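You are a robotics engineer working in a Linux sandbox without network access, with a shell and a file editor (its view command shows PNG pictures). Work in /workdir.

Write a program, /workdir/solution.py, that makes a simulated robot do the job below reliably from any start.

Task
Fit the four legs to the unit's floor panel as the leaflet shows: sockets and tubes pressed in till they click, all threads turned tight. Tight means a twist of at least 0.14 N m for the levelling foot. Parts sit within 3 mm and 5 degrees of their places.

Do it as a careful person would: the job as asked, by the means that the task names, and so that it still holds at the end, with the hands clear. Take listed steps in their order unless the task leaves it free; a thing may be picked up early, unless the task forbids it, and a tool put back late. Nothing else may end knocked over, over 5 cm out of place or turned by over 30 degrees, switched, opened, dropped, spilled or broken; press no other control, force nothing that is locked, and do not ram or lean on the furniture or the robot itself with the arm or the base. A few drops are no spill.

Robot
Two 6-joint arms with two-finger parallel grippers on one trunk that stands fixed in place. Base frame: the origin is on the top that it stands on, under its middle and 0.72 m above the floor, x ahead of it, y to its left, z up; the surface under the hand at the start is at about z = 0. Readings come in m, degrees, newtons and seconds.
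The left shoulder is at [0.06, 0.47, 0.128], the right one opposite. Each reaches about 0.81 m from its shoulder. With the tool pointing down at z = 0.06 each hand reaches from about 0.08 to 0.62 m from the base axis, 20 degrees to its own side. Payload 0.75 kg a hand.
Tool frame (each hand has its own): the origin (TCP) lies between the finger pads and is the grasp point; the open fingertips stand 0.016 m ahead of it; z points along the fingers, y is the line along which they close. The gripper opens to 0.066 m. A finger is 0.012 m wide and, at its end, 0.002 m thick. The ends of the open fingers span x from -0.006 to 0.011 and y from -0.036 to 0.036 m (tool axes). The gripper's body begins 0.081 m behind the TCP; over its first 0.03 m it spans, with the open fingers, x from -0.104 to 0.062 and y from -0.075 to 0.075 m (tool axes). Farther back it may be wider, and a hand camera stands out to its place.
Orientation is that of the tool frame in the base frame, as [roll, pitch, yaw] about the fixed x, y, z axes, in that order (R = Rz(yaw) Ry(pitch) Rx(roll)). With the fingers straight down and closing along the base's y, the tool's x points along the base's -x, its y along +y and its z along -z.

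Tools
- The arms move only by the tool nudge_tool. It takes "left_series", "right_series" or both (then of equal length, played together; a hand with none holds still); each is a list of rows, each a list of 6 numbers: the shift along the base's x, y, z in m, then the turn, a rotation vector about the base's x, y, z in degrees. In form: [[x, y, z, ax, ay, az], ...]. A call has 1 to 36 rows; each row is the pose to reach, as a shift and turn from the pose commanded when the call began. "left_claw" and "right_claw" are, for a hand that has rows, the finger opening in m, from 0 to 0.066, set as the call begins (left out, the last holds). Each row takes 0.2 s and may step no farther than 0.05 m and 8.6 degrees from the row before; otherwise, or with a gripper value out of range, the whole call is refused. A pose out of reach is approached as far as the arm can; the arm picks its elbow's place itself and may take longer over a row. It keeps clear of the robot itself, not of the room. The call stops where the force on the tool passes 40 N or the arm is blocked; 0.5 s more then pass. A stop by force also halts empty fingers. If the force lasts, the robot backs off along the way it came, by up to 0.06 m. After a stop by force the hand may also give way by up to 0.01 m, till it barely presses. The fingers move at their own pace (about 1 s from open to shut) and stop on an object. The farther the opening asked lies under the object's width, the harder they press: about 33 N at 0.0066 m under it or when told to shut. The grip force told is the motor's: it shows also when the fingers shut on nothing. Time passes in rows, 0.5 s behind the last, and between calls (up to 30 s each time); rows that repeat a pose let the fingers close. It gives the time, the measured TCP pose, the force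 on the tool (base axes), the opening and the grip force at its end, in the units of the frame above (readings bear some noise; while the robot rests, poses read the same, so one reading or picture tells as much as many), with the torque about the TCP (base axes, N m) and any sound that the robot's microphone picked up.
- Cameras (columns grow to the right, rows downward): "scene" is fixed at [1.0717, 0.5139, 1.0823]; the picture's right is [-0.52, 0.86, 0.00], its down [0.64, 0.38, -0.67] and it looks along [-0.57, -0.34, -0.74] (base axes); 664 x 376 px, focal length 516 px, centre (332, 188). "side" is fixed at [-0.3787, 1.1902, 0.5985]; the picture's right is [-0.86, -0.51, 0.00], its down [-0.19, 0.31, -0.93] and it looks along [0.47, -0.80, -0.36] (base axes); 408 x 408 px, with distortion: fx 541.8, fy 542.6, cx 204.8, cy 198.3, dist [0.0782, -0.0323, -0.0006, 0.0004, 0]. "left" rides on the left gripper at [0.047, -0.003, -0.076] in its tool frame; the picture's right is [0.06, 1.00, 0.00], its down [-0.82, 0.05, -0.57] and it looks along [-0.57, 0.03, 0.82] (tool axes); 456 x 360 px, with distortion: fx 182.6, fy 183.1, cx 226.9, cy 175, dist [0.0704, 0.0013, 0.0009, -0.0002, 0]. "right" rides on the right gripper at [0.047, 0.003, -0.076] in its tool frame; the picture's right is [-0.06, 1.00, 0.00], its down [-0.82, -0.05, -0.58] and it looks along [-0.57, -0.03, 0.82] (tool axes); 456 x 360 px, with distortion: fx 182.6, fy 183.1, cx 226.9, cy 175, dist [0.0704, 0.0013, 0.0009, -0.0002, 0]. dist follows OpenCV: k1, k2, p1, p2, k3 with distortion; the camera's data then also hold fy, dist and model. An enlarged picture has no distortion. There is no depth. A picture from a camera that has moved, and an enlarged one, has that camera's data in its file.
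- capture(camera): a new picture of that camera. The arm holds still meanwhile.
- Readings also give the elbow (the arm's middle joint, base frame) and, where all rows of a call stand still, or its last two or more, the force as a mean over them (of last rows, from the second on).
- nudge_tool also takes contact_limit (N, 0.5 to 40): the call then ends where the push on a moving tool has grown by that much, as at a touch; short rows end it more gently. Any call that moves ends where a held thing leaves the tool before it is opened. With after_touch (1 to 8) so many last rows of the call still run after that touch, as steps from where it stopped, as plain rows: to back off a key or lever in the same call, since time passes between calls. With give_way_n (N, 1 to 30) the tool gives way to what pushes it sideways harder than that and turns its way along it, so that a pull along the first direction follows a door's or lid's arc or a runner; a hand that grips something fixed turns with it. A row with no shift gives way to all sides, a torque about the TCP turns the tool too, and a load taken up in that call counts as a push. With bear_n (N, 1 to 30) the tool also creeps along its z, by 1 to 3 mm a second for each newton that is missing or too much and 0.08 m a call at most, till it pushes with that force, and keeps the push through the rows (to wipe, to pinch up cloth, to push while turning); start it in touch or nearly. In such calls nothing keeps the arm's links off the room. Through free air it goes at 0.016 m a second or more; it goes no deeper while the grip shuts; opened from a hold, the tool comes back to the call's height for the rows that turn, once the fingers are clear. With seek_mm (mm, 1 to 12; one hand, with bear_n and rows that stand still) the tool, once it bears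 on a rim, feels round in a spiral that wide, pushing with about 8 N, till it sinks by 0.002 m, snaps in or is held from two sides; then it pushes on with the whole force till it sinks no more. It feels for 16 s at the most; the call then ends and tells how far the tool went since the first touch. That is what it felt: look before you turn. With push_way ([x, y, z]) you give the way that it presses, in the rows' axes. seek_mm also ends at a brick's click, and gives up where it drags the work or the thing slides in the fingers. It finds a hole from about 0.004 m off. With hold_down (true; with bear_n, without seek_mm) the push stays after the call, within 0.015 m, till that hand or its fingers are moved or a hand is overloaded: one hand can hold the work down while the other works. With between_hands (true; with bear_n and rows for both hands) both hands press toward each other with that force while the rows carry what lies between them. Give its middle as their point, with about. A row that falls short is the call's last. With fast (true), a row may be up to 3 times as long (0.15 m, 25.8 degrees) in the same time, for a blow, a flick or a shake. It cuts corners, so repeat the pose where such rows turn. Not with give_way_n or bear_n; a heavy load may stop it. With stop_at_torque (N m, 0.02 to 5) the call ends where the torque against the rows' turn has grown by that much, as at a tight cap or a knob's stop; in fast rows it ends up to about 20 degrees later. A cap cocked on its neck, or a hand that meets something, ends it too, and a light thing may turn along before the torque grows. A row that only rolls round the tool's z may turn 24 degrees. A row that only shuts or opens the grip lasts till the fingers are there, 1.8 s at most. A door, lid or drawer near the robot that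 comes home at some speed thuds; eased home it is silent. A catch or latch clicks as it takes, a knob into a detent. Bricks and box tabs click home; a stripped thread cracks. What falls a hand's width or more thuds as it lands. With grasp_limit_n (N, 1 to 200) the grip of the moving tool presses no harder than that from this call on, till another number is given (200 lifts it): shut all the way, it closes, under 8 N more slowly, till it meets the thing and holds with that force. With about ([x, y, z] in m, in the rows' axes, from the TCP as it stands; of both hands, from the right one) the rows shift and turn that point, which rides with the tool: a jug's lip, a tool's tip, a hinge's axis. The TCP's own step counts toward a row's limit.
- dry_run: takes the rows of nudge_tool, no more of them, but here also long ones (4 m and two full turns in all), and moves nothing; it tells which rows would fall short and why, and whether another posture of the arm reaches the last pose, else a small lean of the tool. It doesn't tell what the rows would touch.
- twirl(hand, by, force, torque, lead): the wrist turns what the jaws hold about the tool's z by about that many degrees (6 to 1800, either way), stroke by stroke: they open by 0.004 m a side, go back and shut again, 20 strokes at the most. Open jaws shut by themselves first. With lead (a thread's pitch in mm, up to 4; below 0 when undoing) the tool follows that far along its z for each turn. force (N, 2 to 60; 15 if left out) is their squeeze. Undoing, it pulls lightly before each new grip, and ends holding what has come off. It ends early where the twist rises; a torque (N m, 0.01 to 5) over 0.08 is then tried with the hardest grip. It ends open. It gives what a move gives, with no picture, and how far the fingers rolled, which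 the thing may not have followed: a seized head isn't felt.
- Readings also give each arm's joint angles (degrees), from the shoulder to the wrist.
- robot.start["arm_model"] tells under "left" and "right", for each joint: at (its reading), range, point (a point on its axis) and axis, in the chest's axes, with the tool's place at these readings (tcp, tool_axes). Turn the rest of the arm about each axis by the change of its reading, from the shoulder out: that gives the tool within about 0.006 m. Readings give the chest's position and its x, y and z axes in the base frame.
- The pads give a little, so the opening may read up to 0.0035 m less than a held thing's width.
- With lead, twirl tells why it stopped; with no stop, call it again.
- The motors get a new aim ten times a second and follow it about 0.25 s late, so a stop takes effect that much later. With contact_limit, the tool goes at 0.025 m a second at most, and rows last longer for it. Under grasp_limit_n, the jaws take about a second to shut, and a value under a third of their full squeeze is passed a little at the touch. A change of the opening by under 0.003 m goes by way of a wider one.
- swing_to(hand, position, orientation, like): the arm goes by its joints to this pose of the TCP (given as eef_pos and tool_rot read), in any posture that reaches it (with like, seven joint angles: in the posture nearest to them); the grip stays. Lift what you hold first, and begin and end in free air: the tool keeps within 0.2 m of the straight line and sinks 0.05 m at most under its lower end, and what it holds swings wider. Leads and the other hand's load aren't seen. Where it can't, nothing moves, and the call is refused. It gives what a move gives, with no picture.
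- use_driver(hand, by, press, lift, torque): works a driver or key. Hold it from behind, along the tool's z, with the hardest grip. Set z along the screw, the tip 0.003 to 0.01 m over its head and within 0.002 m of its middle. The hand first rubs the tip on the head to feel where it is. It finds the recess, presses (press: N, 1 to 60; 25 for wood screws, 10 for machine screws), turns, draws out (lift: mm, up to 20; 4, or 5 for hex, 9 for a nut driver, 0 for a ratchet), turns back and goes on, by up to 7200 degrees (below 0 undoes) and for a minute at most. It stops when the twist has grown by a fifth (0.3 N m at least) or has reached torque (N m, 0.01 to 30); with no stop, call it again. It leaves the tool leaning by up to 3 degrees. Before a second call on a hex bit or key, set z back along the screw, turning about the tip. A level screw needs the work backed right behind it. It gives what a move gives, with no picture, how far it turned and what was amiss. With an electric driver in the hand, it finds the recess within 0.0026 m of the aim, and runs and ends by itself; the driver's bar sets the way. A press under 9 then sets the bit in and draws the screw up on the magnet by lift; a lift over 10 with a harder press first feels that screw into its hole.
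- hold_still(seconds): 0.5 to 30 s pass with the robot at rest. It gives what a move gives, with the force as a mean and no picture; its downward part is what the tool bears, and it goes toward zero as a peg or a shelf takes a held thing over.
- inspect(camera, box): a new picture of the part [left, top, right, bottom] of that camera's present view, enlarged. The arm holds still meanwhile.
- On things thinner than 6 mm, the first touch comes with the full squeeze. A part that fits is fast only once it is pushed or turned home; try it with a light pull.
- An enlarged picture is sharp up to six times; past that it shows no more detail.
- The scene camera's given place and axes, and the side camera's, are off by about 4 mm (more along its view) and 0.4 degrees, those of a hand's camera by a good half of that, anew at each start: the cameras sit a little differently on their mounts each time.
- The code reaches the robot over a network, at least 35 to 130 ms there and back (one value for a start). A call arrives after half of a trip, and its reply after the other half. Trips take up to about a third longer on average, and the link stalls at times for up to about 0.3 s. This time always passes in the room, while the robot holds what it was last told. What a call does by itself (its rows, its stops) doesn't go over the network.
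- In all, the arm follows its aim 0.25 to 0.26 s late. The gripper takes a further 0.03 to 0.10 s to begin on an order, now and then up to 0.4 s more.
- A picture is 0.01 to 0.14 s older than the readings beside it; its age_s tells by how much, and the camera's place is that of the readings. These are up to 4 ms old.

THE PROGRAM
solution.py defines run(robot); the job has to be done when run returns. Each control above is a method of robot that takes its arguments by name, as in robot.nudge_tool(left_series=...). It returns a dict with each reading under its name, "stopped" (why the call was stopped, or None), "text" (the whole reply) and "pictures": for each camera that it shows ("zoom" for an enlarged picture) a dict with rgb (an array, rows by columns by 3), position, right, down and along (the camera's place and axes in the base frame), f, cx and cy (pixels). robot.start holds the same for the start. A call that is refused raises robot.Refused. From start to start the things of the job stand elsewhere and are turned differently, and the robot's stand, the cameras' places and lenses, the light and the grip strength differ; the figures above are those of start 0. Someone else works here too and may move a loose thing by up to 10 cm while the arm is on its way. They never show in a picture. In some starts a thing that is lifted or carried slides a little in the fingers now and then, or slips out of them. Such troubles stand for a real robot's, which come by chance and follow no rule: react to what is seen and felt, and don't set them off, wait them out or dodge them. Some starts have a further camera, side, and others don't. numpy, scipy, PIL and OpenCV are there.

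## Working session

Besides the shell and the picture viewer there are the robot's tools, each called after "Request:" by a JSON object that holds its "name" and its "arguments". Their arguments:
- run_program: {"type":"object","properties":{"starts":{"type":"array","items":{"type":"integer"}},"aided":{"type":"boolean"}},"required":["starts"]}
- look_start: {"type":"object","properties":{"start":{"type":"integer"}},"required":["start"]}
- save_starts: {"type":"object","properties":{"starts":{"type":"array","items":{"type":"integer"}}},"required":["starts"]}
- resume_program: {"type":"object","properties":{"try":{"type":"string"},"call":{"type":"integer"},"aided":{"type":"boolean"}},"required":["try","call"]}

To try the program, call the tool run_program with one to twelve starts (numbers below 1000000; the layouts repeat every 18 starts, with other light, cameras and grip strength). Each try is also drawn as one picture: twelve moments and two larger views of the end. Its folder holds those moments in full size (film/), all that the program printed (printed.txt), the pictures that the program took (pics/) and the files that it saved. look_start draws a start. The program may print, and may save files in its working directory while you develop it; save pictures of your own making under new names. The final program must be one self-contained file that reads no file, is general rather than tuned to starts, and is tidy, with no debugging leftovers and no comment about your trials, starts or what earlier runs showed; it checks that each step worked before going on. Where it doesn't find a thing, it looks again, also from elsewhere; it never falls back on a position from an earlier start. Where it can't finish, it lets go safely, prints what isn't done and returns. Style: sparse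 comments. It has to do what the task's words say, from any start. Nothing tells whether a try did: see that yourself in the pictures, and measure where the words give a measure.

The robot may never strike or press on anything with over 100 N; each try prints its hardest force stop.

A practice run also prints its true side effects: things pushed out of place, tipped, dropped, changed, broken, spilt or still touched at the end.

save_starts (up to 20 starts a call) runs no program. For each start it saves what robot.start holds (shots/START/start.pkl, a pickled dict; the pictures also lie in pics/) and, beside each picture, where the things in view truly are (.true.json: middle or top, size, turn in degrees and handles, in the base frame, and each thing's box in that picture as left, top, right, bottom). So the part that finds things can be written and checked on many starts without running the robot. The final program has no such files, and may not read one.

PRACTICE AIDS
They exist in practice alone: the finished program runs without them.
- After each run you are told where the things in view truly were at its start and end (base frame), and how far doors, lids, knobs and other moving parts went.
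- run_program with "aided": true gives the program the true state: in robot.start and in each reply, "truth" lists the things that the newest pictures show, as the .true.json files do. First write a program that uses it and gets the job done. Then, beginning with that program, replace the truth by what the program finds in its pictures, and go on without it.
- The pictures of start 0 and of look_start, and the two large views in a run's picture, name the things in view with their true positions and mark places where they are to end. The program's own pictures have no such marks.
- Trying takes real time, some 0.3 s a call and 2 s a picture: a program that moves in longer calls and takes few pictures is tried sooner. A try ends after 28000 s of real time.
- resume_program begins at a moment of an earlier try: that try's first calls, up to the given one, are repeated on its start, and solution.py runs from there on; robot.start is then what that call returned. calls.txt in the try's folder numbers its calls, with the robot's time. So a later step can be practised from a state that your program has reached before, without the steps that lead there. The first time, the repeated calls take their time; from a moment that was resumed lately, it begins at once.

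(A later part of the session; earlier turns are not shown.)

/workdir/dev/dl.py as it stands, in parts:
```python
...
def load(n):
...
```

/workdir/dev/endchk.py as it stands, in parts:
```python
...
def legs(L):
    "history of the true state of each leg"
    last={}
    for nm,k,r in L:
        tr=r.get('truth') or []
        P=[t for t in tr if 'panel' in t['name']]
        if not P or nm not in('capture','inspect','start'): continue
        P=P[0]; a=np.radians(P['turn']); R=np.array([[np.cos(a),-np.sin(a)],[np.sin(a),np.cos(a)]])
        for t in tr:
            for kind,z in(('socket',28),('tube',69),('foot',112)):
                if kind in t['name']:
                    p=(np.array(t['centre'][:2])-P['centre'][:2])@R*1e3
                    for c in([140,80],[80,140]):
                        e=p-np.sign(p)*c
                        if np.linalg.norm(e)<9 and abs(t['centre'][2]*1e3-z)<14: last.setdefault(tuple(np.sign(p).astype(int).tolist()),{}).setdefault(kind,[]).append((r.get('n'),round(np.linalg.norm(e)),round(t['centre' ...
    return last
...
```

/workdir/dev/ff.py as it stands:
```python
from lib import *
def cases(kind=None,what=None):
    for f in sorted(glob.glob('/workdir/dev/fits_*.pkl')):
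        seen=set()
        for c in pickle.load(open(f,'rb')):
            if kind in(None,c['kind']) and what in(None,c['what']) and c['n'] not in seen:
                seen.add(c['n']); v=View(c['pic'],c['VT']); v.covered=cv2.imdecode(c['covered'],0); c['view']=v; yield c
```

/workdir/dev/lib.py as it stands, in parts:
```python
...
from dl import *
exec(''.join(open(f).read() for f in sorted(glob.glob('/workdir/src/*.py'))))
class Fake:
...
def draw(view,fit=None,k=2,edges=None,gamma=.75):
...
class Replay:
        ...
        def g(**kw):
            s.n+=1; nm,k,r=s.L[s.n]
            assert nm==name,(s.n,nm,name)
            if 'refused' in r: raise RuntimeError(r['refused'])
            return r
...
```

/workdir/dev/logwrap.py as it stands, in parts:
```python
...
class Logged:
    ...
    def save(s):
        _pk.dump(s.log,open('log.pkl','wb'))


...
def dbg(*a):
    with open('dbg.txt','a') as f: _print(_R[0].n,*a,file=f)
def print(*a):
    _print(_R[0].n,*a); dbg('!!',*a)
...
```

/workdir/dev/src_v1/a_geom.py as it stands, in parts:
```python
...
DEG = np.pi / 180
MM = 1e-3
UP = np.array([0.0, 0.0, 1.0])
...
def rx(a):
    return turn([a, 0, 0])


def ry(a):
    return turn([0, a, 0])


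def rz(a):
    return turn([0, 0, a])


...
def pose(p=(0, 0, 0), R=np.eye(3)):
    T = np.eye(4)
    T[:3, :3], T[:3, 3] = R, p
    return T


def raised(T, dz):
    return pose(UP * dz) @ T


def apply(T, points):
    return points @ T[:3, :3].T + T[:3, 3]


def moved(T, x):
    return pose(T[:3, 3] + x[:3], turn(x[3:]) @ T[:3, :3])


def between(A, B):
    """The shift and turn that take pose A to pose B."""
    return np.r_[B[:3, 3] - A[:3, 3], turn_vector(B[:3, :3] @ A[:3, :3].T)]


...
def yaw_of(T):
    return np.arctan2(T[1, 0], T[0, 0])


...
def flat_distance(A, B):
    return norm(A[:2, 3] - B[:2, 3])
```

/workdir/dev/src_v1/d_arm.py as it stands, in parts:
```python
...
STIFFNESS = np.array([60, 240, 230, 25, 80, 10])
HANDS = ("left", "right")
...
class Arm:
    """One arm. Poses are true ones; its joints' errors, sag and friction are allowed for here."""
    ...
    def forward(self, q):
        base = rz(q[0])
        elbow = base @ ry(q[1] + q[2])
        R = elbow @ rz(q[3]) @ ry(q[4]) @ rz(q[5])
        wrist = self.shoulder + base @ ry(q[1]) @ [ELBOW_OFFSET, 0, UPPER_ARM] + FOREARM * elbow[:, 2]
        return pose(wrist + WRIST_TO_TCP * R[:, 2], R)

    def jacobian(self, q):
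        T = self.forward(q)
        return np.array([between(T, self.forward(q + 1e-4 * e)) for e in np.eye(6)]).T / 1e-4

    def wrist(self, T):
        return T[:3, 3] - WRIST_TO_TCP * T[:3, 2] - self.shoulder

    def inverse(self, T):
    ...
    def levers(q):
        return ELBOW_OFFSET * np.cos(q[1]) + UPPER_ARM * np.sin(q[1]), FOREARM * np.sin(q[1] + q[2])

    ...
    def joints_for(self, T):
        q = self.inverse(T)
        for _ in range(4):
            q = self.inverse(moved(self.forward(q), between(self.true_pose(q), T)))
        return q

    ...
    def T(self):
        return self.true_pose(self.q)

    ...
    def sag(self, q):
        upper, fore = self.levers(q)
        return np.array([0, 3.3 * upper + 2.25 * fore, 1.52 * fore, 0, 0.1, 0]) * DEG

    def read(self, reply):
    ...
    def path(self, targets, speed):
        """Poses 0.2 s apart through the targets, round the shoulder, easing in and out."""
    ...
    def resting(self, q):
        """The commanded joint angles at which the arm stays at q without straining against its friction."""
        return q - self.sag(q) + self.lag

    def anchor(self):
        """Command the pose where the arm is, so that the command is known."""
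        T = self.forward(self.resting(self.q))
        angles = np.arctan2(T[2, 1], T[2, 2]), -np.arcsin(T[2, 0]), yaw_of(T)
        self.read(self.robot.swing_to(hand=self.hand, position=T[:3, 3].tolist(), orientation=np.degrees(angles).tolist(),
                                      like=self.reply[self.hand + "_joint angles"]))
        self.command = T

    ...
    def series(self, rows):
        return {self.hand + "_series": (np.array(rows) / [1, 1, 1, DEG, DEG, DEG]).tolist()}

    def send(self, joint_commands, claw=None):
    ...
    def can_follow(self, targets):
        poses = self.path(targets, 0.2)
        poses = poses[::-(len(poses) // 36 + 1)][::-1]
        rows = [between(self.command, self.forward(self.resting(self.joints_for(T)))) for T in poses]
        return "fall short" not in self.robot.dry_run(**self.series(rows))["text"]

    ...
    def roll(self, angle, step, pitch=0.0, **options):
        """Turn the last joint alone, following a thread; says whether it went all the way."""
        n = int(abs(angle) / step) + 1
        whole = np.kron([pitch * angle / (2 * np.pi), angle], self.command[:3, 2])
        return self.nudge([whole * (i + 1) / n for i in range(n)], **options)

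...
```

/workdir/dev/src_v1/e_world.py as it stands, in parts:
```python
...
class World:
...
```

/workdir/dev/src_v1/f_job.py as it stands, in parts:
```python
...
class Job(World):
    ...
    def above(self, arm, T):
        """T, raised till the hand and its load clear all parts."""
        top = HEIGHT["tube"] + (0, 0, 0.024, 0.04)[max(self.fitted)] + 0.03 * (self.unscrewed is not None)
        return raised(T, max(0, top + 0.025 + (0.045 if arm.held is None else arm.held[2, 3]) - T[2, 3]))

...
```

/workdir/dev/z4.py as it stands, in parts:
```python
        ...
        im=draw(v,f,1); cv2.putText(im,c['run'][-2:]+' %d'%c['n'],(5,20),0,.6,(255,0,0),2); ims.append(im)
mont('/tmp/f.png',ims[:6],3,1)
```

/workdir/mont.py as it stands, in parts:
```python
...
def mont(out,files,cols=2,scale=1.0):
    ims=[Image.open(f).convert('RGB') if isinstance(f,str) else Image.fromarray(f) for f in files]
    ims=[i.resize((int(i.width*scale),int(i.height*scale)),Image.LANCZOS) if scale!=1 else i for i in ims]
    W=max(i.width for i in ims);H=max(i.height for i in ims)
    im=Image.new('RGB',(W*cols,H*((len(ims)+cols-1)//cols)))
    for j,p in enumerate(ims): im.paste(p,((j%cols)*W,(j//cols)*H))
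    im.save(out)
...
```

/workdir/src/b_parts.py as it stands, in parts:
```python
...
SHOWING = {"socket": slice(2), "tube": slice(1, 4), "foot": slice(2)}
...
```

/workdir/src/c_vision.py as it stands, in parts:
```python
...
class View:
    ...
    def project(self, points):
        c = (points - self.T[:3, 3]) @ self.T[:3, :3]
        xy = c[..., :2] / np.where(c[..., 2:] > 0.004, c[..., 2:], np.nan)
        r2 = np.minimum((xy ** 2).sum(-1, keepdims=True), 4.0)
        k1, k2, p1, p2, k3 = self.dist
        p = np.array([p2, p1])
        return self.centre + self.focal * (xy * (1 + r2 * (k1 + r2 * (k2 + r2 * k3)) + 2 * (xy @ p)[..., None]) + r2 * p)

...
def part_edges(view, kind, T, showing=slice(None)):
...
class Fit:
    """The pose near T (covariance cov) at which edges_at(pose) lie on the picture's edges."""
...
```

```bash
cd /workdir/dev; sed -i "s/P\['turn'\]/P['yaw']/; /if run==sys.argv/d" endchk.py; python3 endchk.py ../runs/014* | cut -c1-330
```

```text
../runs/014_start20
   s 78:z0/t0 409:z0/t1 423:z0/t0 429:z0/t1 435:z0/t0 442:z0/t1 | t 176:z0/t0 409:z1/t1 423:z1/t0 429:z1/t1 435:z1/t0 442:z1/t1 452:z0/t1 472:z1/t1 | foot (401, 1, 13, 0) (514, 1, 1, 1)
   s 98:z0/t0 278:z0/t1 303:z0/t0 | t 199:z0/t0 278:z1/t1 303:z0/t0 | foot (260, 1, 12, 0) (514, 1, 1, 0)
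   s 118:z0/t0 479:z1/t1 485:z1/t0 491:z1/t1 497:z1/t0 514:z0/t0 | t 219:z0/t0 479:z1/t1 485:z1/t0 491:z1/t1 497:z1/t0 514:z0/t0 | foot (472, 1, 13, 0) (514, 2, 1, 0)
   s 156:z0/t0 328:z1/t1 337:z1/t2 353:z1/t1 360:z2/t0 371:z0/t1 | t 239:z0/t0 328:z1/t1 337:z1/t2 353:z1/t1 360:z2/t0 371:z1/t1 | foot (322, 1, 12, 0) (514, 2, 1, 1)
../runs/014_start22
   s 88:z0/t0 289:z1/t0 312:z0/t0 | t 210:z0/t0 277:z1/t0 312:z0/t0 | foot (271, 1, 13, 0) (521, 1, 1, 0)
   s 111:z0/t0 | t 190:z0/t0 347:z1/t0 377:z0/t0 | foot (335, 2, 13, 0) (521, 2, 1, 0)
   s 131:z0/t1 253:z0/t0 416:z1/t0 440:z1/t2 | t 253:z0/t0 404:z1/t0 440:z1/t2 | foot (398, 2, 12, 0) (521, 4, 1, 2)
   s 170:z0/t0 484:z0/t1 491:z1/t1 510:z0/t1 521:z0/t0 | t 232:z0/t0 484:z1/t1 521:z0/t0 | foot (478, 1, 13, 0) (521, 1, 1, 0)
../runs/014_start24
   s 81:z0/t1 168:z0/t0 | t 168:z0/t0 400:z1/t0 438:z0/t0 | foot (392, 1, 13, 0) (574, 1, 1, 0)
   s 102:z0/t0 333:z0/t1 352:z1/t1 370:z0/t0 | t 210:z0/t0 333:z1/t1 370:z0/t0 | foot (320, 1, 13, 0) (574, 2, 1, 0)
   s 122:z0/t0 287:z0/t1 297:z0/t0 | t 189:z0/t0 273:z1/t0 287:z1/t1 297:z0/t0 | foot (253, 2, 13, 0) (574, 1, 0, 0)
   s 146:z0/t0 489:z0/t1 498:z1/t1 574:z0/t1 | t 233:z0/t0 489:z1/t1 574:z0/t1 | foot (466, 1, 13, 0) (574, 1, 1, 1)
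../runs/014_start26
   s 78:z0/t0 268:z0/t1 287:z1/t1 297:z0/t0 | t 213:z0/t0 268:z1/t1 297:z0/t0 | foot (255, 1, 12, 0) (570, 1, 0, 0)
   s 102:z0/t0 339:z0/t1 355:z0/t0 | t 191:z0/t0 339:z1/t1 355:z1/t0 368:z0/t0 | foot (317, 1, 12, 0) (570, 2, 0, 0)
   s 124:z0/t0 402:z1/t1 409:z1/t0 416:z1/t1 435:z0/t0 | t 169:z0/t0 402:z1/t1 409:z1/t0 416:z1/t1 435:z0/t0 | foot (388, 1, 12, 0) (570, 1, 0, 0)
   s 145:z0/t0 492:z0/t1 515:z1/t1 524:z2/t2 558:z2/t1 570:z0/t1 | t 236:z0/t0 492:z1/t1 524:z2/t2 558:z2/t1 570:z1/t1 | foot (461, 1, 12, 0) (570, 2, 1, 1)
../runs/014_start27
   s 79:z0/t0 394:z1/t0 413:z0/t0 | t 219:z0/t0 388:z1/t0 413:z0/t0 | foot (365, 1, 12, 0) (591, 1, 1, 0)
   s 103:z0/t0 559:z0/t1 565:z0/t0 571:z0/t1 578:z0/t0 591:z0/t1 | t 285:z0/t0 559:z1/t1 565:z0/t0 571:z1/t1 578:z1/t0 591:z0/t1 | foot (525, 0, 12, 0) (591, 1, 1, 1)
   s 133:z0/t0 442:z1/t1 450:z2/t1 457:z2/t0 470:z2/t1 | t 243:z0/t0 442:z1/t1 450:z2/t1 457:z2/t0 470:z2/t1 | foot (433, 2, 13, 0) (591, 2, 2, 1)
   s 173:z0/t0 345:z0/t1 | t 196:z0/t0 345:z1/t1 | foot (303, 2, 12, 0) (591, 1, 1, 1)
../runs/014_start28
   s 77:z0/t0 483:z1/t1 501:z0/t1 | t 189:z0/t0 465:z1/t0 483:z1/t1 | foot (450, 0, 13, 0) (501, 1, 1, 1)
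   s 100:z0/t0 | t 166:z0/t0 | foot (248, 1, 13, 0) (501, 1, 1, 0)
   s 121:z0/t0 317:z1/t1 330:z1/t0 336:z1/t1 353:z0/t0 | t 210:z0/t0 317:z1/t1 330:z1/t0 336:z1/t1 353:z0/t0 | foot (311, 1, 12, 0) (501, 1, 1, 0)
   s 144:z0/t0 427:z0/t1 450:z0/t0 | t 229:z0/t0 390:z1/t0 427:z0/t1 450:z0/t0 | foot (375, 2, 13, 0) (501, 2, 1, 0)
../runs/014_start30
   s 86:z0/t0 327:z0/t1 346:z1/t1 358:z0/t0 | t 213:z0/t0 320:z1/t0 327:z1/t1 358:z0/t0 | foot (314, 2, 13, 0) (520, 2, 0, 0)
   s 106:z0/t0 294:z0/t1 | t 172:z0/t0 271:z1/t0 294:z1/t1 | foot (252, 2, 12, 0) (520, 2, 1, 1)
   s 131:z0/t0 | t 193:z0/t0 | foot (376, 1, 12, 0) (520, 2, 0, 0)
   s 152:z0/t0 477:z0/t1 510:z0/t0 | t 234:z0/t0 477:z0/t1 494:z1/t1 510:z1/t0 520:z0/t0 | foot (458, 1, 13, 0) (520, 1, 1, 0)
../runs/014_start33
   s 79:z0/t0 | t 227:z0/t0 454:z1/t0 477:z0/t0 | foot (436, 1, 12, 0) (477, 1, 1, 0)
   s 103:z0/t0 339:z0/t1 400:z0/t0 | t 167:z0/t0 332:z1/t0 339:z1/t1 352:z0/t1 400:z0/t0 | foot (308, 0, 12, 0) (477, 1, 1, 0)
   s 124:z0/t0 260:z0/t1 279:z1/t1 290:z0/t0 | t 186:z0/t0 260:z0/t1 266:z1/t1 290:z0/t0 | foot (247, 0, 12, 0) (477, 1, 1, 0)
   s 147:z0/t0 391:z0/t1 400:z1/t0 417:z0/t0 | t 207:z0/t0 391:z1/t1 400:z1/t0 417:z0/t0 | foot (373, 1, 13, 0) (477, 1, 1, 0)
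```

```bash
cd /workdir/dev; cat > mv2.py <<'E'
from lib import *
D=[]
for k,f in enumerate(sorted(glob.glob('/workdir/runs/01[34]*/log.pkl'))):
    L=pickle.load(open(f,'rb'))
    for nm,kw,r in L:
        if 'mv' in r:
            h,Q,lead,q,lag,band=r['mv']; a=Arm.__new__(Arm)
            cmd=Q[-1]-a.sag(Q[-1])+lag+band*lead
            D.append(dict(g=2*k+(h=='left'),Q=Q,lead=lead,q=q,e=(cmd-q)/DEG,err=(q-Q[-1])/DEG,d=(Q[-1]-Q[max(0,len(Q)-4)])/DEG,d1=(Q[-1]-Q[-2])/DEG,tot=(Q[-1]-Q[0])/DEG,lv=a.levers(q),gap=r[h+'_finger_gap']))
print(len(D))
for j in range(6):
    S=[x for x in D if abs(x['d'][j])>.15]
    y=np.array([x['e'][j] for x in S]); g=np.array([x['g'] for x in S]); s=np.array([np.sign(x['d'][j]) for x in S]); v=np.array([np.tanh(x['d'][j]/3) for x in S])
    u,f=np.array([x['lv'] for x in S]).T; pitch=np.array([np.sin(x['q'][1]+x['q'][2]+x['q'][4]) for x in S])
    G=np.eye(g.max()+1)[g]
    print('J',j,len(S),'now %.2f'%np.sqrt(np.mean([x['err'][j]**2 for x in S])))
    for name,X,n in(('base',np.c_[np.ones(len(S)),u,f,s],4),('+v',np.c_[np.ones(len(S)),u,f,s,v,pitch,s*u,s*f],8),('+per arm',np.c_[u,f,v,pitch,s*u,s*f,G,G*s[:,None]],6)):
        w=np.ones(len(y))
        for _ in range(8):
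            c=np.linalg.lstsq(X*w[:,None],y*w,rcond=None)[0]; r=y-X@c; w=1/np.sqrt(1+(r/.25)**2)
        print('   ',name,c[:n].round(2),'rms %.2f mad %.2f'%(r.std(),1.48*np.median(abs(r))), ('const sd %.2f band %.2f..%.2f'%(c[n:n+len(G.T)].std(),c[n+len(G.T):].min(),c[n+len(G.T):].max()) if n==6 else ''))
E
python3 mv2.py
```

```text
1603
J 0 666 now 0.19
    base [-0.12 -0.04  0.39  0.29] rms 0.18 mad 0.15 
    +v [-0.09 -0.02  0.31  0.1  -0.07 -0.02 -0.1   0.82] rms 0.18 mad 0.15 
    +per arm [-0.02  0.54 -0.08  0.07 -0.15  0.79] rms 0.17 mad 0.14 const sd 0.06 band -0.00..0.19
J 1 1309 now 0.28
    base [-1.07 -3.59  1.96  0.58] rms 0.27 mad 0.21 
    +v [-0.4  -3.26 -0.62  0.3   0.04 -0.1   1.29  0.44] rms 0.24 mad 0.16 
    +per arm [-3.25 -0.35  0.04 -0.12  1.27  0.29] rms 0.24 mad 0.16 const sd 0.15 band -0.00..0.41
J 2 1375 now 0.45
    base [-0.08  0.04 -1.67  0.45] rms 0.47 mad 0.23 
    +v [ 0.07  0.11 -2.21  0.22  0.04  0.03 -0.11  0.76] rms 0.47 mad 0.23 
    +per arm [ 0.19 -2.25  0.03  0.05 -0.13  1.01] rms 0.45 mad 0.21 const sd 0.06 band -0.00..0.27
J 3 312 now 0.15
    base [-0.16  0.12  0.49  0.21] rms 0.14 mad 0.17 
    +v [-0.13  0.13  0.36 -0.07  0.06 -0.12  0.17  0.89] rms 0.14 mad 0.15 
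    +per arm [ 0.04 -0.97  0.14 -0.08  0.16 -0.26] rms 0.13 mad 0.12 const sd 0.10 band -0.00..0.34
J 4 1400 now 0.29
    base [-0.16 -0.1   0.55  0.15] rms 0.29 mad 0.21 
    +v [-0.14 -0.11  0.51  0.21  0.01 -0.14  0.1  -0.24] rms 0.29 mad 0.20 
    +per arm [-0.17  0.27  0.01 -0.18  0.11 -0.24] rms 0.28 mad 0.20 const sd 0.06 band 0.00..0.26
J 5 815 now 0.21
    base [ 0.13 -0.07 -0.51  0.3 ] rms 0.21 mad 0.19 
    +v [ 0.06  0.02 -0.31  0.29  0.03 -0.07  0.22 -0.09] rms 0.21 mad 0.20 
    +per arm [-0.01 -0.91  0.05 -0.    0.27 -0.5 ] rms 0.20 mad 0.18 const sd 0.10 band -0.00..0.51
```

```bash
cd /workdir/dev; sed -n '1,10p' mv2.py > mv3.py; cat >> mv3.py <<'E'
a=Arm.__new__(Arm); a.shoulder=np.array([0,0,.128])
S=[x for x in D if abs(x['d'][1])>.1 and abs(x['d'][2])>.1 and a.forward(x['q'])[2,3]<.2]
u,f=np.array([x['lv'] for x in S]).T; s=np.array([x['lead'] for x in S]); e=np.array([x['e'] for x in S]); g=np.array([x['g'] for x in S])
J=np.array([rz(-x['q'][0])@a.jacobian(x['q'])[:3] for x in S])*DEG*1e3
r=np.array([norm(a.forward(x['q'])[:2,3]) for x in S]); one=np.ones(len(S)); G=np.eye(g.max()+1)[g]
def rep(name,err):
    c=np.einsum('nij,nj->ni',J,err)
    print(name,*['| %s'%np.sqrt((c[(r>lo)&(r<hi)]**2).mean(0)).round(1) for lo,hi in((0,.3),(.3,.45),(.45,.53),(.53,.7))])
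rep('now',np.array([x['err'] for x in S]))
def rob(X,y):
    w=np.ones(len(y))
    for _ in range(8):
        c=np.linalg.lstsq(X*w[:,None],y*w,rcond=None)[0]; rr=y-X@c; w=1/np.sqrt(1+(rr/.25)**2)
    return c,rr
o=[rob(np.c_[one,u,f,s[:,j],s[:,j]*u] if j==1 else np.c_[one,f,s[:,j]] if j==2 else np.c_[one,s[:,j]],e[:,j]) for j in range(6)]
print([c.round(2) for c,_ in o]); res=np.array([x for _,x in o]).T; rep('fixed',res)
o=[rob(np.c_[G,G*s[:,j:j+1]],res[:,j]) for j in range(6)]; rep('per arm',np.array([x for _,x in o]).T)
print(np.corrcoef(res.T).round(1))
import PIL.ImageDraw as Dr
im=Image.new('RGB',(1400,800),'white'); d=Dr.Draw(im); q=np.array([x['q'] for x in S])/DEG; tot=np.array([x['tot'] for x in S])
for row,j in enumerate((0,1,2,4)):
    for col,x in enumerate((q[:,j],np.arcsinh(tot[:,j]*2))):
        for xi,yi,si in zip(x,res[:,j],s[:,j]):
            X=col*700+10+680*(xi-x.min())/np.ptp(x); Y=row*200+100-np.clip(yi,-1.2,1.2)*80; d.ellipse([X-1,Y-1,X+1,Y+1],fill='red' if si>0 else 'blue')
    d.line([0,row*200+100,1400,row*200+100],fill='gray')
im.save('/tmp/f.png')
E
python3 mv3.py
```

```text
1603
now | [0.8 0.8 1.2] | [1.  0.8 1.2] | [1.1 1.1 2.2] | [0.9 1.  3.3]
[array([-0.  ,  0.29]), array([-0.39, -3.2 , -0.72,  0.46,  1.18]), array([-0.11, -1.53,  0.45]), array([-0.01,  0.19]), array([-0.01,  0.17]), array([-0.01,  0.29])]
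fixed | [0.8 0.8 0.9] | [0.9 0.8 0.9] | [1.  1.  1.3] | [1.  0.9 3.1]
per arm | [0.8 0.8 0.8] | [0.9 0.7 0.9] | [1.  0.9 1.3] | [1.  0.9 3.3]
[[ 1.   0.   0.  -0.2 -0.   0.5]
 [ 0.   1.  -0.7 -0.1  0.5 -0. ]
 [ 0.  -0.7  1.   0.  -0.8  0.1]
 [-0.2 -0.1  0.   1.  -0.  -0.3]
 [-0.   0.5 -0.8 -0.   1.  -0. ]
 [ 0.5 -0.   0.1 -0.3 -0.   1. ]]
```

View /tmp/f.png

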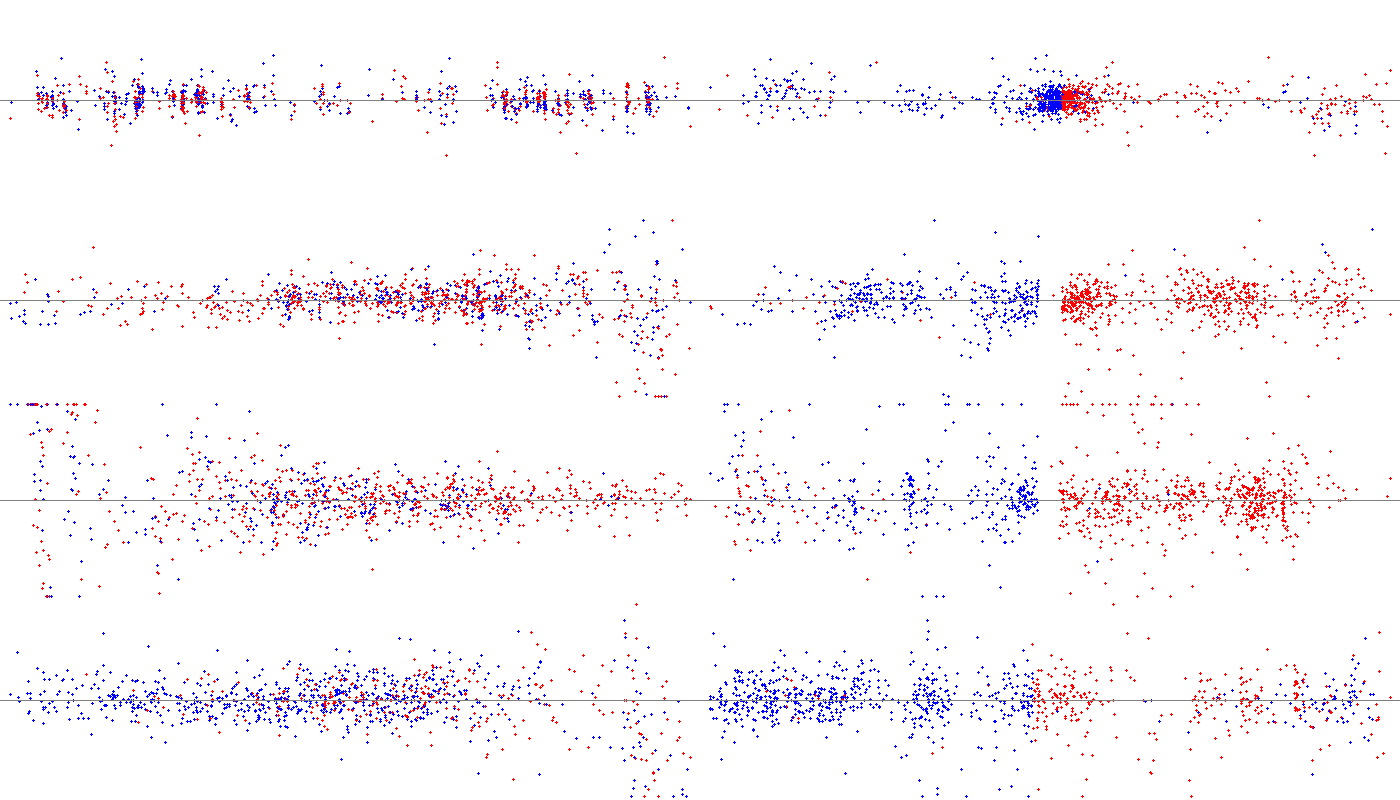

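```bash
cd /workdir/dev; sed '/^import PIL/,$d' mv3.py | sed 's/^o=\[rob(np.c_\[G.*//; s/^print(np.corr.*//' > mv4.py; cat >> mv4.py <<'E'
c=-np.einsum('nij,nj->ni',J,res); w=np.array([norm(a.wrist(a.forward(x['q']))) for x in S])
for lo,hi in((.5,.56),(.56,.58),(.58,.59),(.59,.597),(.597,.62)):
    m=(w>lo)&(w<hi); print(lo,m.sum(),c[m].mean(0).round(1),c[m].std(0).round(1),1.48*np.median(abs(c[m]),0).round(1))
for i in np.flatnonzero(abs(c[:,2])>3.5)[:22]:
    x=S[i]; print(x['g'],'r %.3f w %.4f z %.3f'%(r[i],w[i],a.forward(x['q'])[2,3]),c[i].round(1),'res',res[i][[1,2,4]].round(1),'tot',x['tot'][[1,2,4]].round(1),x['lead'][[1,2,4]],len(x['Q']))
E
python3 mv4.py
```

```text
1603
now | [0.8 0.8 1.2] | [1.  0.8 1.2] | [1.1 1.1 2.2] | [0.9 1.  3.3]
[array([-0.  ,  0.29]), array([-0.39, -3.2 , -0.72,  0.46,  1.18]), array([-0.11, -1.53,  0.45]), array([-0.01,  0.19]), array([-0.01,  0.17]), array([-0.01,  0.29])]
fixed | [0.8 0.8 0.9] | [0.9 0.8 0.9] | [1.  1.  1.3] | [1.  0.9 3.1]
0.5 247 [0.1 0.  0. ] [1.  1.  1.3] [1.036 0.888 1.184]
0.56 58 [0.1 0.2 0.1] [1.2 1.2 2.2] [1.332 1.332 1.628]
0.58 12 [-0.4 -0.2  0.1] [0.9 1.4 2.6] [1.036 1.628 1.48 ]
0.59 20 [-0.2  0.4 -0.5] [0.9 1.1 3.8] [0.888 0.592 4.588]
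0.597 88 [0.3 0.  0.5] [0.9 0.8 3.3] [0.888 0.74  2.812]
3 r 0.438 w 0.4988 z 0.144 [-2.1 -0.6 -6.5] res [-0.6 -0.4 -0.1] tot [-0.8 -0.5  0.2] [-1. -1.  1.] 4
5 r 0.617 w 0.5968 z 0.068 [ 0.2 -0.6 -3.7] res [ 0.  -0.8  0.8] tot [ 8.5  0.5 -1.1] [ 1. -1. -1.] 5
5 r 0.490 w 0.5402 z 0.168 [ 2.9 -0.5  3.6] res [-0.   0.7  0.1] tot [ 23.6 -61.6  37.7] [ 1. -1. -1.] 18
5 r 0.419 w 0.4784 z 0.167 [ 0.3 -0.2  3.7] res [ 0.3  0.3 -0.2] tot [-20.5   7.2  13.2] [-1.  1. -1.] 16
6 r 0.555 w 0.5760 z 0.055 [-3.1 -1.1 -4.2] res [ 0.2 -1.2  0.4] tot [0.2 0.2 0. ] [1.    1.    0.518] 3
7 r 0.505 w 0.5536 z 0.171 [2.  0.  3.9] res [-0.3  1.3 -0.7] tot [ 40.2 -82.2  41.7] [ 1. -1.  1.] 14
6 r 0.544 w 0.5984 z 0.160 [ 1.3  0.8 -8.3] res [-1.2  0.7 -0.2] tot [ 22.  -64.2  42.1] [ 1. -1.  1.] 33
6 r 0.556 w 0.6027 z 0.162 [ 1.2  1.2 -3.7] res [-1.   1.2 -0.5] tot [ 2.4 -5.3  0.8] [ 1. -1.  1.] 5
6 r 0.558 w 0.6032 z 0.145 [0.7 0.4 7.6] res [-0.3  2.2 -1.1] tot [-0.5  0.2 -0.3] [-1.  1. -1.] 3
6 r 0.558 w 0.6034 z 0.147 [1.4 0.5 9.3] res [-0.4  2.7 -1.2] tot [-0.6  1.9 -1. ] [-1.  1. -1.] 3
6 r 0.557 w 0.6022 z 0.137 [ 1.5 -0.8  3.7] res [-0.5  1.7 -0.7] tot [-1.1  3.8 -1.6] [-1.  1. -1.] 4
6 r 0.555 w 0.5988 z 0.135 [ 1.2  0.3 -5.7] res [-0.9  0.5 -0.1] tot [ 0.4 -0.6  0.6] [ 1. -1.  1.] 3
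6 r 0.553 w 0.5992 z 0.142 [ 0.6 -0.3  5.6] res [-0.4  1.9 -1.1] tot [-0.6  0.3  0. ] [-1.    1.    0.47] 4
6 r 0.552 w 0.5962 z 0.136 [ 0.8 -0.4  4.7] res [-0.2  1.3 -0.8] tot [-0.3  1.  -0.3] [-1.  1. -1.] 3
6 r 0.552 w 0.5961 z 0.135 [ 1.1 -0.4  4.2] res [-0.2  1.2 -0.6] tot [-0.1  0.4 -0.4] [-1.  1. -1.] 3
6 r 0.553 w 0.5950 z 0.132 [ 0.3  0.4 -4.4] res [-0.3 -0.4  0.4] tot [ 0.2 -0.6  0.3] [ 1. -1.  1.] 3
6 r 0.548 w 0.5918 z 0.131 [-0.4  0.2  3.6] res [ 0.1  0.4 -0.5] tot [-1.4  7.3 -5.4] [-1.  1. -1.] 5
8 r 0.550 w 0.5738 z 0.072 [0.1 1.  5.9] res [ 0.7 -0.1 -0. ] tot [ 28.  -55.1  27.3] [-1.  1. -1.] 30
8 r 0.499 w 0.5687 z 0.191 [-1.4  1.8  4.2] res [ 0.3  0.3 -0.6] tot [ 57.3 -56.3  -0.9] [ 1. -1.  1.] 12
8 r 0.574 w 0.6028 z 0.108 [0.7 0.4 6.1] res [ 0.2  0.7 -0.3] tot [-0.1  1.8 -1.1] [-1.  1. -1.] 4
9 r 0.515 w 0.5640 z 0.167 [ 1.2 -0.4  4.2] res [-0.   0.8 -0.4] tot [ 22.7 -61.7  38.5] [ 1. -1.  1.] 15
8 r 0.571 w 0.6053 z 0.162 [-0.6 -0.7  6.4] res [-1.9  5.1 -2.9] tot [ 1.1 -0.5 -0. ] [ 1.    -1.    -0.484] 4
```

```bash
cd /workdir/dev; cat > nz.py <<'E'
from lib import *
L=pickle.load(open('/workdir/runs/014_start26/log.pkl','rb'))
W=World(Fake(L[0][2])); cmd={}
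for n,(nm,kw,r) in enumerate(L):
    if nm=='swing_to':
        o=np.radians(kw['orientation']); cmd[kw['hand']]=pose(kw['position'],rz(o[2])@ry(o[1])@rx(o[0]))
    for h in HANDS:
        if nm=='nudge_tool' and h+'_series' in kw:
            rows=np.array(kw[h+'_series']); cmd[h]=moved(cmd[h],rows[-1]*[1,1,1,DEG,DEG,DEG]); a=W.arms[h]; a.read(r)
            if 56<n<104:
                e=(a.inverse(cmd[h])-a.q+a.sag(a.q))/DEG; tau=-a.jacobian(a.q).T@np.r_[r[h+'_wrist_force'],r[h+'_ft_torque']]
                print(n,h[0],len(rows),'step %5.1f'%(1e3*norm(rows[-1][:3])),e.round(2),(tau/STIFFNESS/DEG).round(2),(rz(-a.q[0])@a.jacobian(a.q)[:3]@(tau/STIFFNESS-e*DEG)*1e3).round(1))
E
python3 nz.py
```

```text
58 r 19 step 292.6 [ 0.14  0.29 -0.24  0.1   0.17 -0.38] [ 0.16  0.   -0.09  0.09 -0.09 -0.22] [-0.2  0.1  0.3]
60 l 15 step 219.8 [ 0.12  0.05 -0.07 -0.22  0.27  0.13] [0.04 0.03 0.13 0.18 0.26 0.24] [-0.7  1.2 -0.8]
62 l 7 step  90.7 [-0.37  0.17  0.04  0.1  -0.25 -0.38] [ 0.05 -0.01  0.09 -0.14  0.27 -0.18] [-2.1  0.3  0.1]
64 l 7 step  36.0 [-0.27 -0.42 -0.11  0.03  0.29 -0.48] [ 0.07 -0.06 -0.19  0.38 -0.16  0.25] [ 1.5  1.7 -0.5]
65 l 1 step   0.0 [-0.47 -0.26 -0.1   0.25  0.39 -0.79] [ 0.   -0.05 -0.18  0.03 -0.3  -0.03] [ 2.4  0.4 -0.3]
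67 l 16 step 237.9 [-0.2   0.24 -0.22 -0.14 -0.01 -0.35] [-0.01 -0.06 -0.11 -0.08 -0.17 -0.32] [0.2 1.3 1.4]
69 l 7 step  40.7 [ 0.07 -0.03 -0.   -0.16  0.04 -0.21] [0.05 0.03 0.12 0.13 0.12 0.23] [-1.1  0.8 -0.8]
70 l 6 step   7.0 [ 0.04  0.1  -0.17  0.1   0.11 -0.01] [0.37 0.   0.16 0.57 0.32 0.3 ] [-2.8  3.2 -0.7]
71 l 7 step  17.4 [ 0.1   1.11  0.45 -0.14 -0.09  0.4 ] [ 0.31  0.77  0.5   0.14 -0.3  -0.11] [0.9 1.9 1.7]
72 l 6 step  10.7 [ 0.02  1.61  1.12 -0.59 -0.06  0.22] [-0.46  1.34  0.88 -0.96 -0.24  0.36] [ 2.8 -3.8  2.4]
73 l 5 step   6.4 [-0.32  1.7   1.36 -0.42  0.31 -0.03] [-0.58  1.43  1.28 -1.31  0.3   0.01] [ 1.  -3.9  1.6]
74 l 5 step   3.2 [-0.32  1.64  1.23 -0.21 -0.27 -0.13] [-0.28  1.47  1.11 -0.94 -0.05  0.18] [ 0.2 -1.7  1.3]
75 l 4 step  17.8 [ 0.04  0.04 -0.09 -0.04  0.1  -0.12] [-0.36 -0.13 -0.22 -0.25 -0.16  0.05] [ 2.1 -2.9  1.4]
76 l 1 step   0.0 [ 0.06  0.04 -0.05 -0.04 -0.01 -0.12] [-0.03 -0.09 -0.16  0.03 -0.12 -0.26] [ 1.3 -0.3  1.1]
77 l 6 step  35.9 [ 0.09  0.13 -0.29 -0.17  0.19  0.01] [ 0.16 -0.05  0.05  0.1   0.15 -0.44] [-1.8  1.1 -0.4]
79 l 20 step 405.7 [-0.16  0.1   0.06  0.02  0.16 -0.1 ] [ 0.02 -0.03  0.1  -0.07  0.2  -0.16] [-0.6  0.4  0.3]
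81 r 12 step 216.0 [-0.2  -0.03 -0.16  0.01  0.24 -0.15] [-0.08  0.02  0.05 -0.11 -0.    0.47] [-0.1  0.2 -1.3]
83 r 7 step  91.4 [-0.18 -0.15  0.09  0.05  0.3  -0.25] [ 0.06  0.02  0.14 -0.    0.18  0.01] [-0.   0.9 -1. ]
85 r 7 step  35.6 [-0.29  0.02 -0.32  0.09  0.37 -0.36] [ 0.11 -0.04  0.05 -0.01  0.2  -0.11] [-1.9  1.6 -1.2]
86 r 1 step   0.0 [-0.28  0.03 -0.25  0.14  0.07 -0.37] [ 0.01  0.04 -0.09 -0.23 -0.21 -0.28] [-0.2  0.3 -0.7]
88 r 19 step 320.1 [-0.06  0.41 -0.23 -0.05  0.03  0.16] [-0.51 -0.04 -0.26 -0.58 -0.57  0.18] [ 2.7 -5.7  4. ]
90 r 7 step  38.9 [-0.05 -0.11 -0.23  0.15  0.45 -0.1 ] [-0.32 -0.09  0.4  -0.21  0.96 -0.03] [-5.1 -3.4 -3.1]
91 r 5 step   6.5 [-0.07  0.28 -0.37 -0.14 -0.08  0.14] [-0.02 -0.22 -0.51 -0.01 -0.77 -0.4 ] [3.8 0.8 4.7]
92 r 5 step   0.0 [0.17 0.22 0.05 0.06 0.09 0.17] [-0.01 -0.11 -0.03  0.01  0.12 -0.11] [ 0.7 -1.7  3.1]
93 r 6 step   1.9 [ 0.01  0.13  0.1   0.1  -0.09 -0.06] [-0.08  0.05  0.06 -0.09  0.11 -0.23] [-0.3 -1.3  0.9]
94 r 5 step   0.6 [-0.07  0.07 -0.14  0.11 -0.14 -0.07] [ 0.19 -0.12 -0.37  0.33 -0.67 -0.02] [3.3 2.9 2.6]
95 r 7 step  21.6 [-0.2   1.56  0.44 -0.04  0.03  0.13] [-0.06  1.02  0.59  0.01 -0.21  0.07] [0.7 1.3 3.7]
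96 r 6 step  12.0 [ 0.25  2.43  0.9  -0.26 -0.09  0.49] [ 0.11  2.01  1.17  0.1  -0.23  0.26] [-0.3  0.1  2.2]
97 r 6 step  11.2 [-0.14  2.85  1.41  0.08  0.28  0.45] [-0.2   2.47  1.49  0.02 -0.12  1.01] [ 1.5 -0.7  2.6]
98 r 5 step   7.8 [-0.1   2.11  1.2   0.07 -0.26  0.44] [-0.03  1.86  0.87  0.5  -0.56  1.36] [3.2 2.1 3.5]
99 r 4 step  24.7 [ 0.03  0.06 -0.11  0.04  0.09  0.12] [ 0.04 -0.68 -0.74 -0.   -0.54  0.43] [ 6.8 -0.1  8.9]
100 r 1 step   0.0 [ 0.03  0.05 -0.11  0.04  0.09  0.12] [-0.22  0.03 -0.04 -0.09 -0.12  0.05] [ 0.4 -2.5 -0.2]
101 r 6 step  35.7 [ 0.03 -0.07  0.06  0.06  0.1  -0.08] [0.41 0.13 0.45 0.42 0.79 0.1 ] [-4.6  4.4 -3.4]
103 r 25 step 523.3 [-0.29  0.15 -0.21  0.27  0.31 -0.3 ] [ 0.11 -0.03  0.1   0.27  0.2   0.35] [-0.9  1.5 -0.9]
```

```bash
cd /workdir; cat > dev/ed.py <<'E'
class Ed:
    def __init__(s,name): s.p='/workdir/src/'+name+'.py'; s.s=open(s.p).read()
    def __enter__(s): return s
    def __exit__(s,t,*a):
        if t is None: open(s.p,'w').write(s.s)
    def sub(s,a,b):
        assert s.s.count(a)==1,(s.s.count(a),a)
        s.s=s.s.replace(a,b)
    def span(s,a,b,new):
        "replace from the start of a to the start of b"
        assert s.s.count(a)==1,(s.s.count(a),a)
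        i=s.s.index(a); j=s.s.index(b,i+1) if b else len(s.s)
        s.s=s.s[:i]+new+s.s[j:]
E
cd dev; python3 - <<'E'
from ed import Ed
with Ed('d_arm') as e:
    e.sub('''        self.q = self.command = self.held = None
''','''        self.q = self.command = self.held = None
        self.push, self.clicks = 0.0, 0
''')
    e.sub('''        self.lag, self.push = np.zeros(6), np.zeros(3)
        self.band = np.array([0.31, 0.56, 0.55, 0.21, 0.17, 0.36]) * DEG
''','')
    e.span('    def sag(self','    def read(','')
    e.sub('''        self.gap, self.reply = reply[self.hand + "_finger_gap"], reply
''','''        self.gap, self.reply = reply[self.hand + "_finger_gap"], reply
        self.clicks += any("snap" in line for line in reply["text"].splitlines() if line.startswith("heard"))
''')
    e.span('    def resting(','    def anchor(','''    def order(self, q, lead=0.0, force=0.0):
        """The pose to command for the arm to be at q, its joints moving the way of lead, pushing down with force."""
        upper, fore = self.levers(q)
        sag = np.array([0, 0.39 + 3.2 * upper + 0.72 * fore, 0.11 + 1.53 * fore, 0, 0, 0])
        friction = np.array([0.29, 0.46 + 1.18 * upper, 0.45, 0.19, 0.17, 0.29])
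        return self.forward(q + (friction * lead - sag) * DEG - (force and force * self.jacobian(q)[2] / STIFFNESS))

''')
    e.sub('T = self.forward(self.resting(self.q))','T = self.order(self.q)')
    e.sub('        self.command = T\n','        self.command, self.push = T, 0.0\n')
    e.sub('''    def send(self, joint_commands, claw=None):''','''    def send(self, orders, claw=None):''')
    e.sub('for T in map(self.forward, joint_commands):','for T in orders:')
    e.span('    def can_follow(','    def roll(','''    def can_follow(self, targets, force=0.0):
        poses = self.path(targets, 0.2)
        Q = [self.joints_for(T) for T in poses[::-(len(poses) // 35 + 1)][::-1]]
        orders = [*map(self.order, Q), self.order(Q[-1], np.sign(Q[-1] - self.joints_for(raised(poses[-1], MM))), force)]
        return "fall short" not in self.robot.dry_run(**self.series([between(self.command, T) for T in orders]))["text"]

    def move(self, *targets, speed=0.2, claw=None):
        self.push = 0.0
        Q = np.array([self.q] + [self.joints_for(T) for T in self.path(targets, speed)])
        orders = [self.order(Q[i], np.clip((Q[i] - Q[max(0, i - 3)]) / (0.08 * DEG), -1, 1)) for i in range(1, len(Q))]
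        self.send(orders + [orders[-1], orders[-1], self.order(Q[-1])], claw)

    def settle(self, target, tolerance=0.001):
        """Take out what the last move left of its error. A stretched arm does that best coming from above."""
        aim, run_up = target, 0.008 * (norm(self.wrist(target)) > 0.56)
        for _ in range(4):
            if flat_distance(self.T, target) > tolerance or abs(self.T - target)[2, 3] > 0.002:
                dbg('   settle', between(target, self.T)[:3] * 1e3)  #D
                self.move(raised(aim, run_up), aim, speed=0.04)
                aim, tolerance = moved(aim, 0.3 * between(self.T, target)), 1.15 * tolerance

    def bear(self, target, force, rows=3):
        """Go straight to the target while the downward push on what is met there grows to the given force."""
        start, way = self.T, between(self.T, target)
        lead = np.clip((self.joints_for(raised(target, -MM)) - self.q) / (0.08 * DEG), -1, 1) * (force > 0)
        orders = [self.order(self.joints_for(moved(start, way * share)), lead, self.push + share * (force - self.push))
                  for share in np.r_[np.arange(1, rows + 1) / rows, 1, 1]]
        self.push = force
        self.send(orders)

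''')
E
grep -h -o "heard.*" ../runs/014*/dbg.txt | sort | uniq -c; python3 - <<'E'
import pickle,glob,collections,re
C=collections.Counter()
for f in glob.glob('/workdir/runs/01[034]*/log.pkl'):
    for nm,k,r in pickle.load(open(f,'rb')):
        if nm in('nudge_tool','swing_to'):
            for l in r.get('text','').split('\n'):
                if not l.startswith(('time','left_','right_','chest')): C[re.sub(r'-?\d+\.?\d*','#',l).replace('right','left')[:330]]+=1
for k,v in C.most_common(): print(v,k)
E
```

```text
     64 heard: snap']
3662 left joints allow a turn about the tool's z of: [#, #]
72 stopped in row # (left hand): the torque grew by the amount asked; the commanded pose is now the measured one
71 heard: snap
2 left hand out of reach, approached as far as the arm can: row # (row #: the arm would meet the robot's body; short by # m and # degrees)
```

```bash
cd /workdir/dev; cat > z5.py <<'E'
from ff import *
ims=[]
for kind in('socket','tube'):
  for what in('approach','sight_held','sight_on_leg'):
    o=[]
    for c in cases(kind,what):
        v=c['view']; f=Fit(v,lambda T:part_edges(v,kind,T,SHOWING[kind] if what=='sight_on_leg' else slice(None)),c['T'],c['cov'])
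        if f.support<.3: continue
        ref=c['T']; Rh=rz(yaw_of(c['hand'])); T=f.T
        o.append([*((T-ref)[:3,3]@Rh)*1e3,*((T[:3,2]-ref[:3,2])@Rh)[:2]/DEG,f.support])
        if kind=='tube' and (c['run'][-2:],c['n']) in(('27',178),('27',206),('27',219),('30',200),('30',213),('27',183)):
            m=v.project(apply(T,UP*.07)).astype(int); m=np.clip(m,110,v.size-110)*2; ims.append(draw(v,f,2,gamma=.6)[m[1]-220:m[1]+220,m[0]-220:m[0]+220])
    o=np.array(o); print(kind,what,len(o),o.mean(0).round(2),o.std(0).round(2),o.min(0).round(1),o.max(0).round(1))
mont('/tmp/f.png',ims,3,1)
E
python3 z5.py
```

```text
socket approach 35 [ 0.42  0.15 -0.17  0.   -0.    0.78] [1.28 1.13 0.55 0.23 0.22 0.24] [-2.3 -2.4 -1.7 -0.6 -0.4  0.5] [2.7 2.3 0.9 0.5 0.6 1. ]
socket sight_held 35 [-0.36  0.11 -0.23 -0.22 -0.01  0.98] [0.51 0.4  0.88 2.99 0.33 0.09] [ -1.7  -1.4  -2.9 -17.   -0.6   0.4] [0.4 0.9 3.9 4.2 1.4 1. ]
socket sight_on_leg 32 [-0.21  0.01 -0.39 -0.08 -0.02  0.99] [0.22 0.13 0.49 0.28 0.16 0.01] [-0.7 -0.3 -1.3 -0.8 -0.4  1. ] [0.1 0.4 0.3 0.4 0.3 1. ]
tube approach 33 [-1.32 -0.03  0.01  0.09 -0.01  0.86] [1.32 1.18 0.73 0.15 0.18 0.06] [-4.9 -2.3 -1.7 -0.2 -0.2  0.7] [1.5 2.  1.6 0.5 0.6 1. ]
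tube sight_held 33 [-0.18  0.03 -0.09  0.03  0.14  0.9 ] [0.65 0.35 0.49 0.28 0.27 0.07] [-1.6 -1.1 -1.1 -1.  -0.2  0.6] [2.  0.6 1.3 0.4 1.3 1. ]
tube sight_on_leg 32 [ 1.49 -0.04 -0.31 -1.06  0.04  0.88] [1.81 0.4  0.78 1.15 0.25 0.03] [-1.1 -0.7 -1.9 -2.4 -0.4  0.8] [3.5 0.7 1.1 0.6 0.6 0.9]
```

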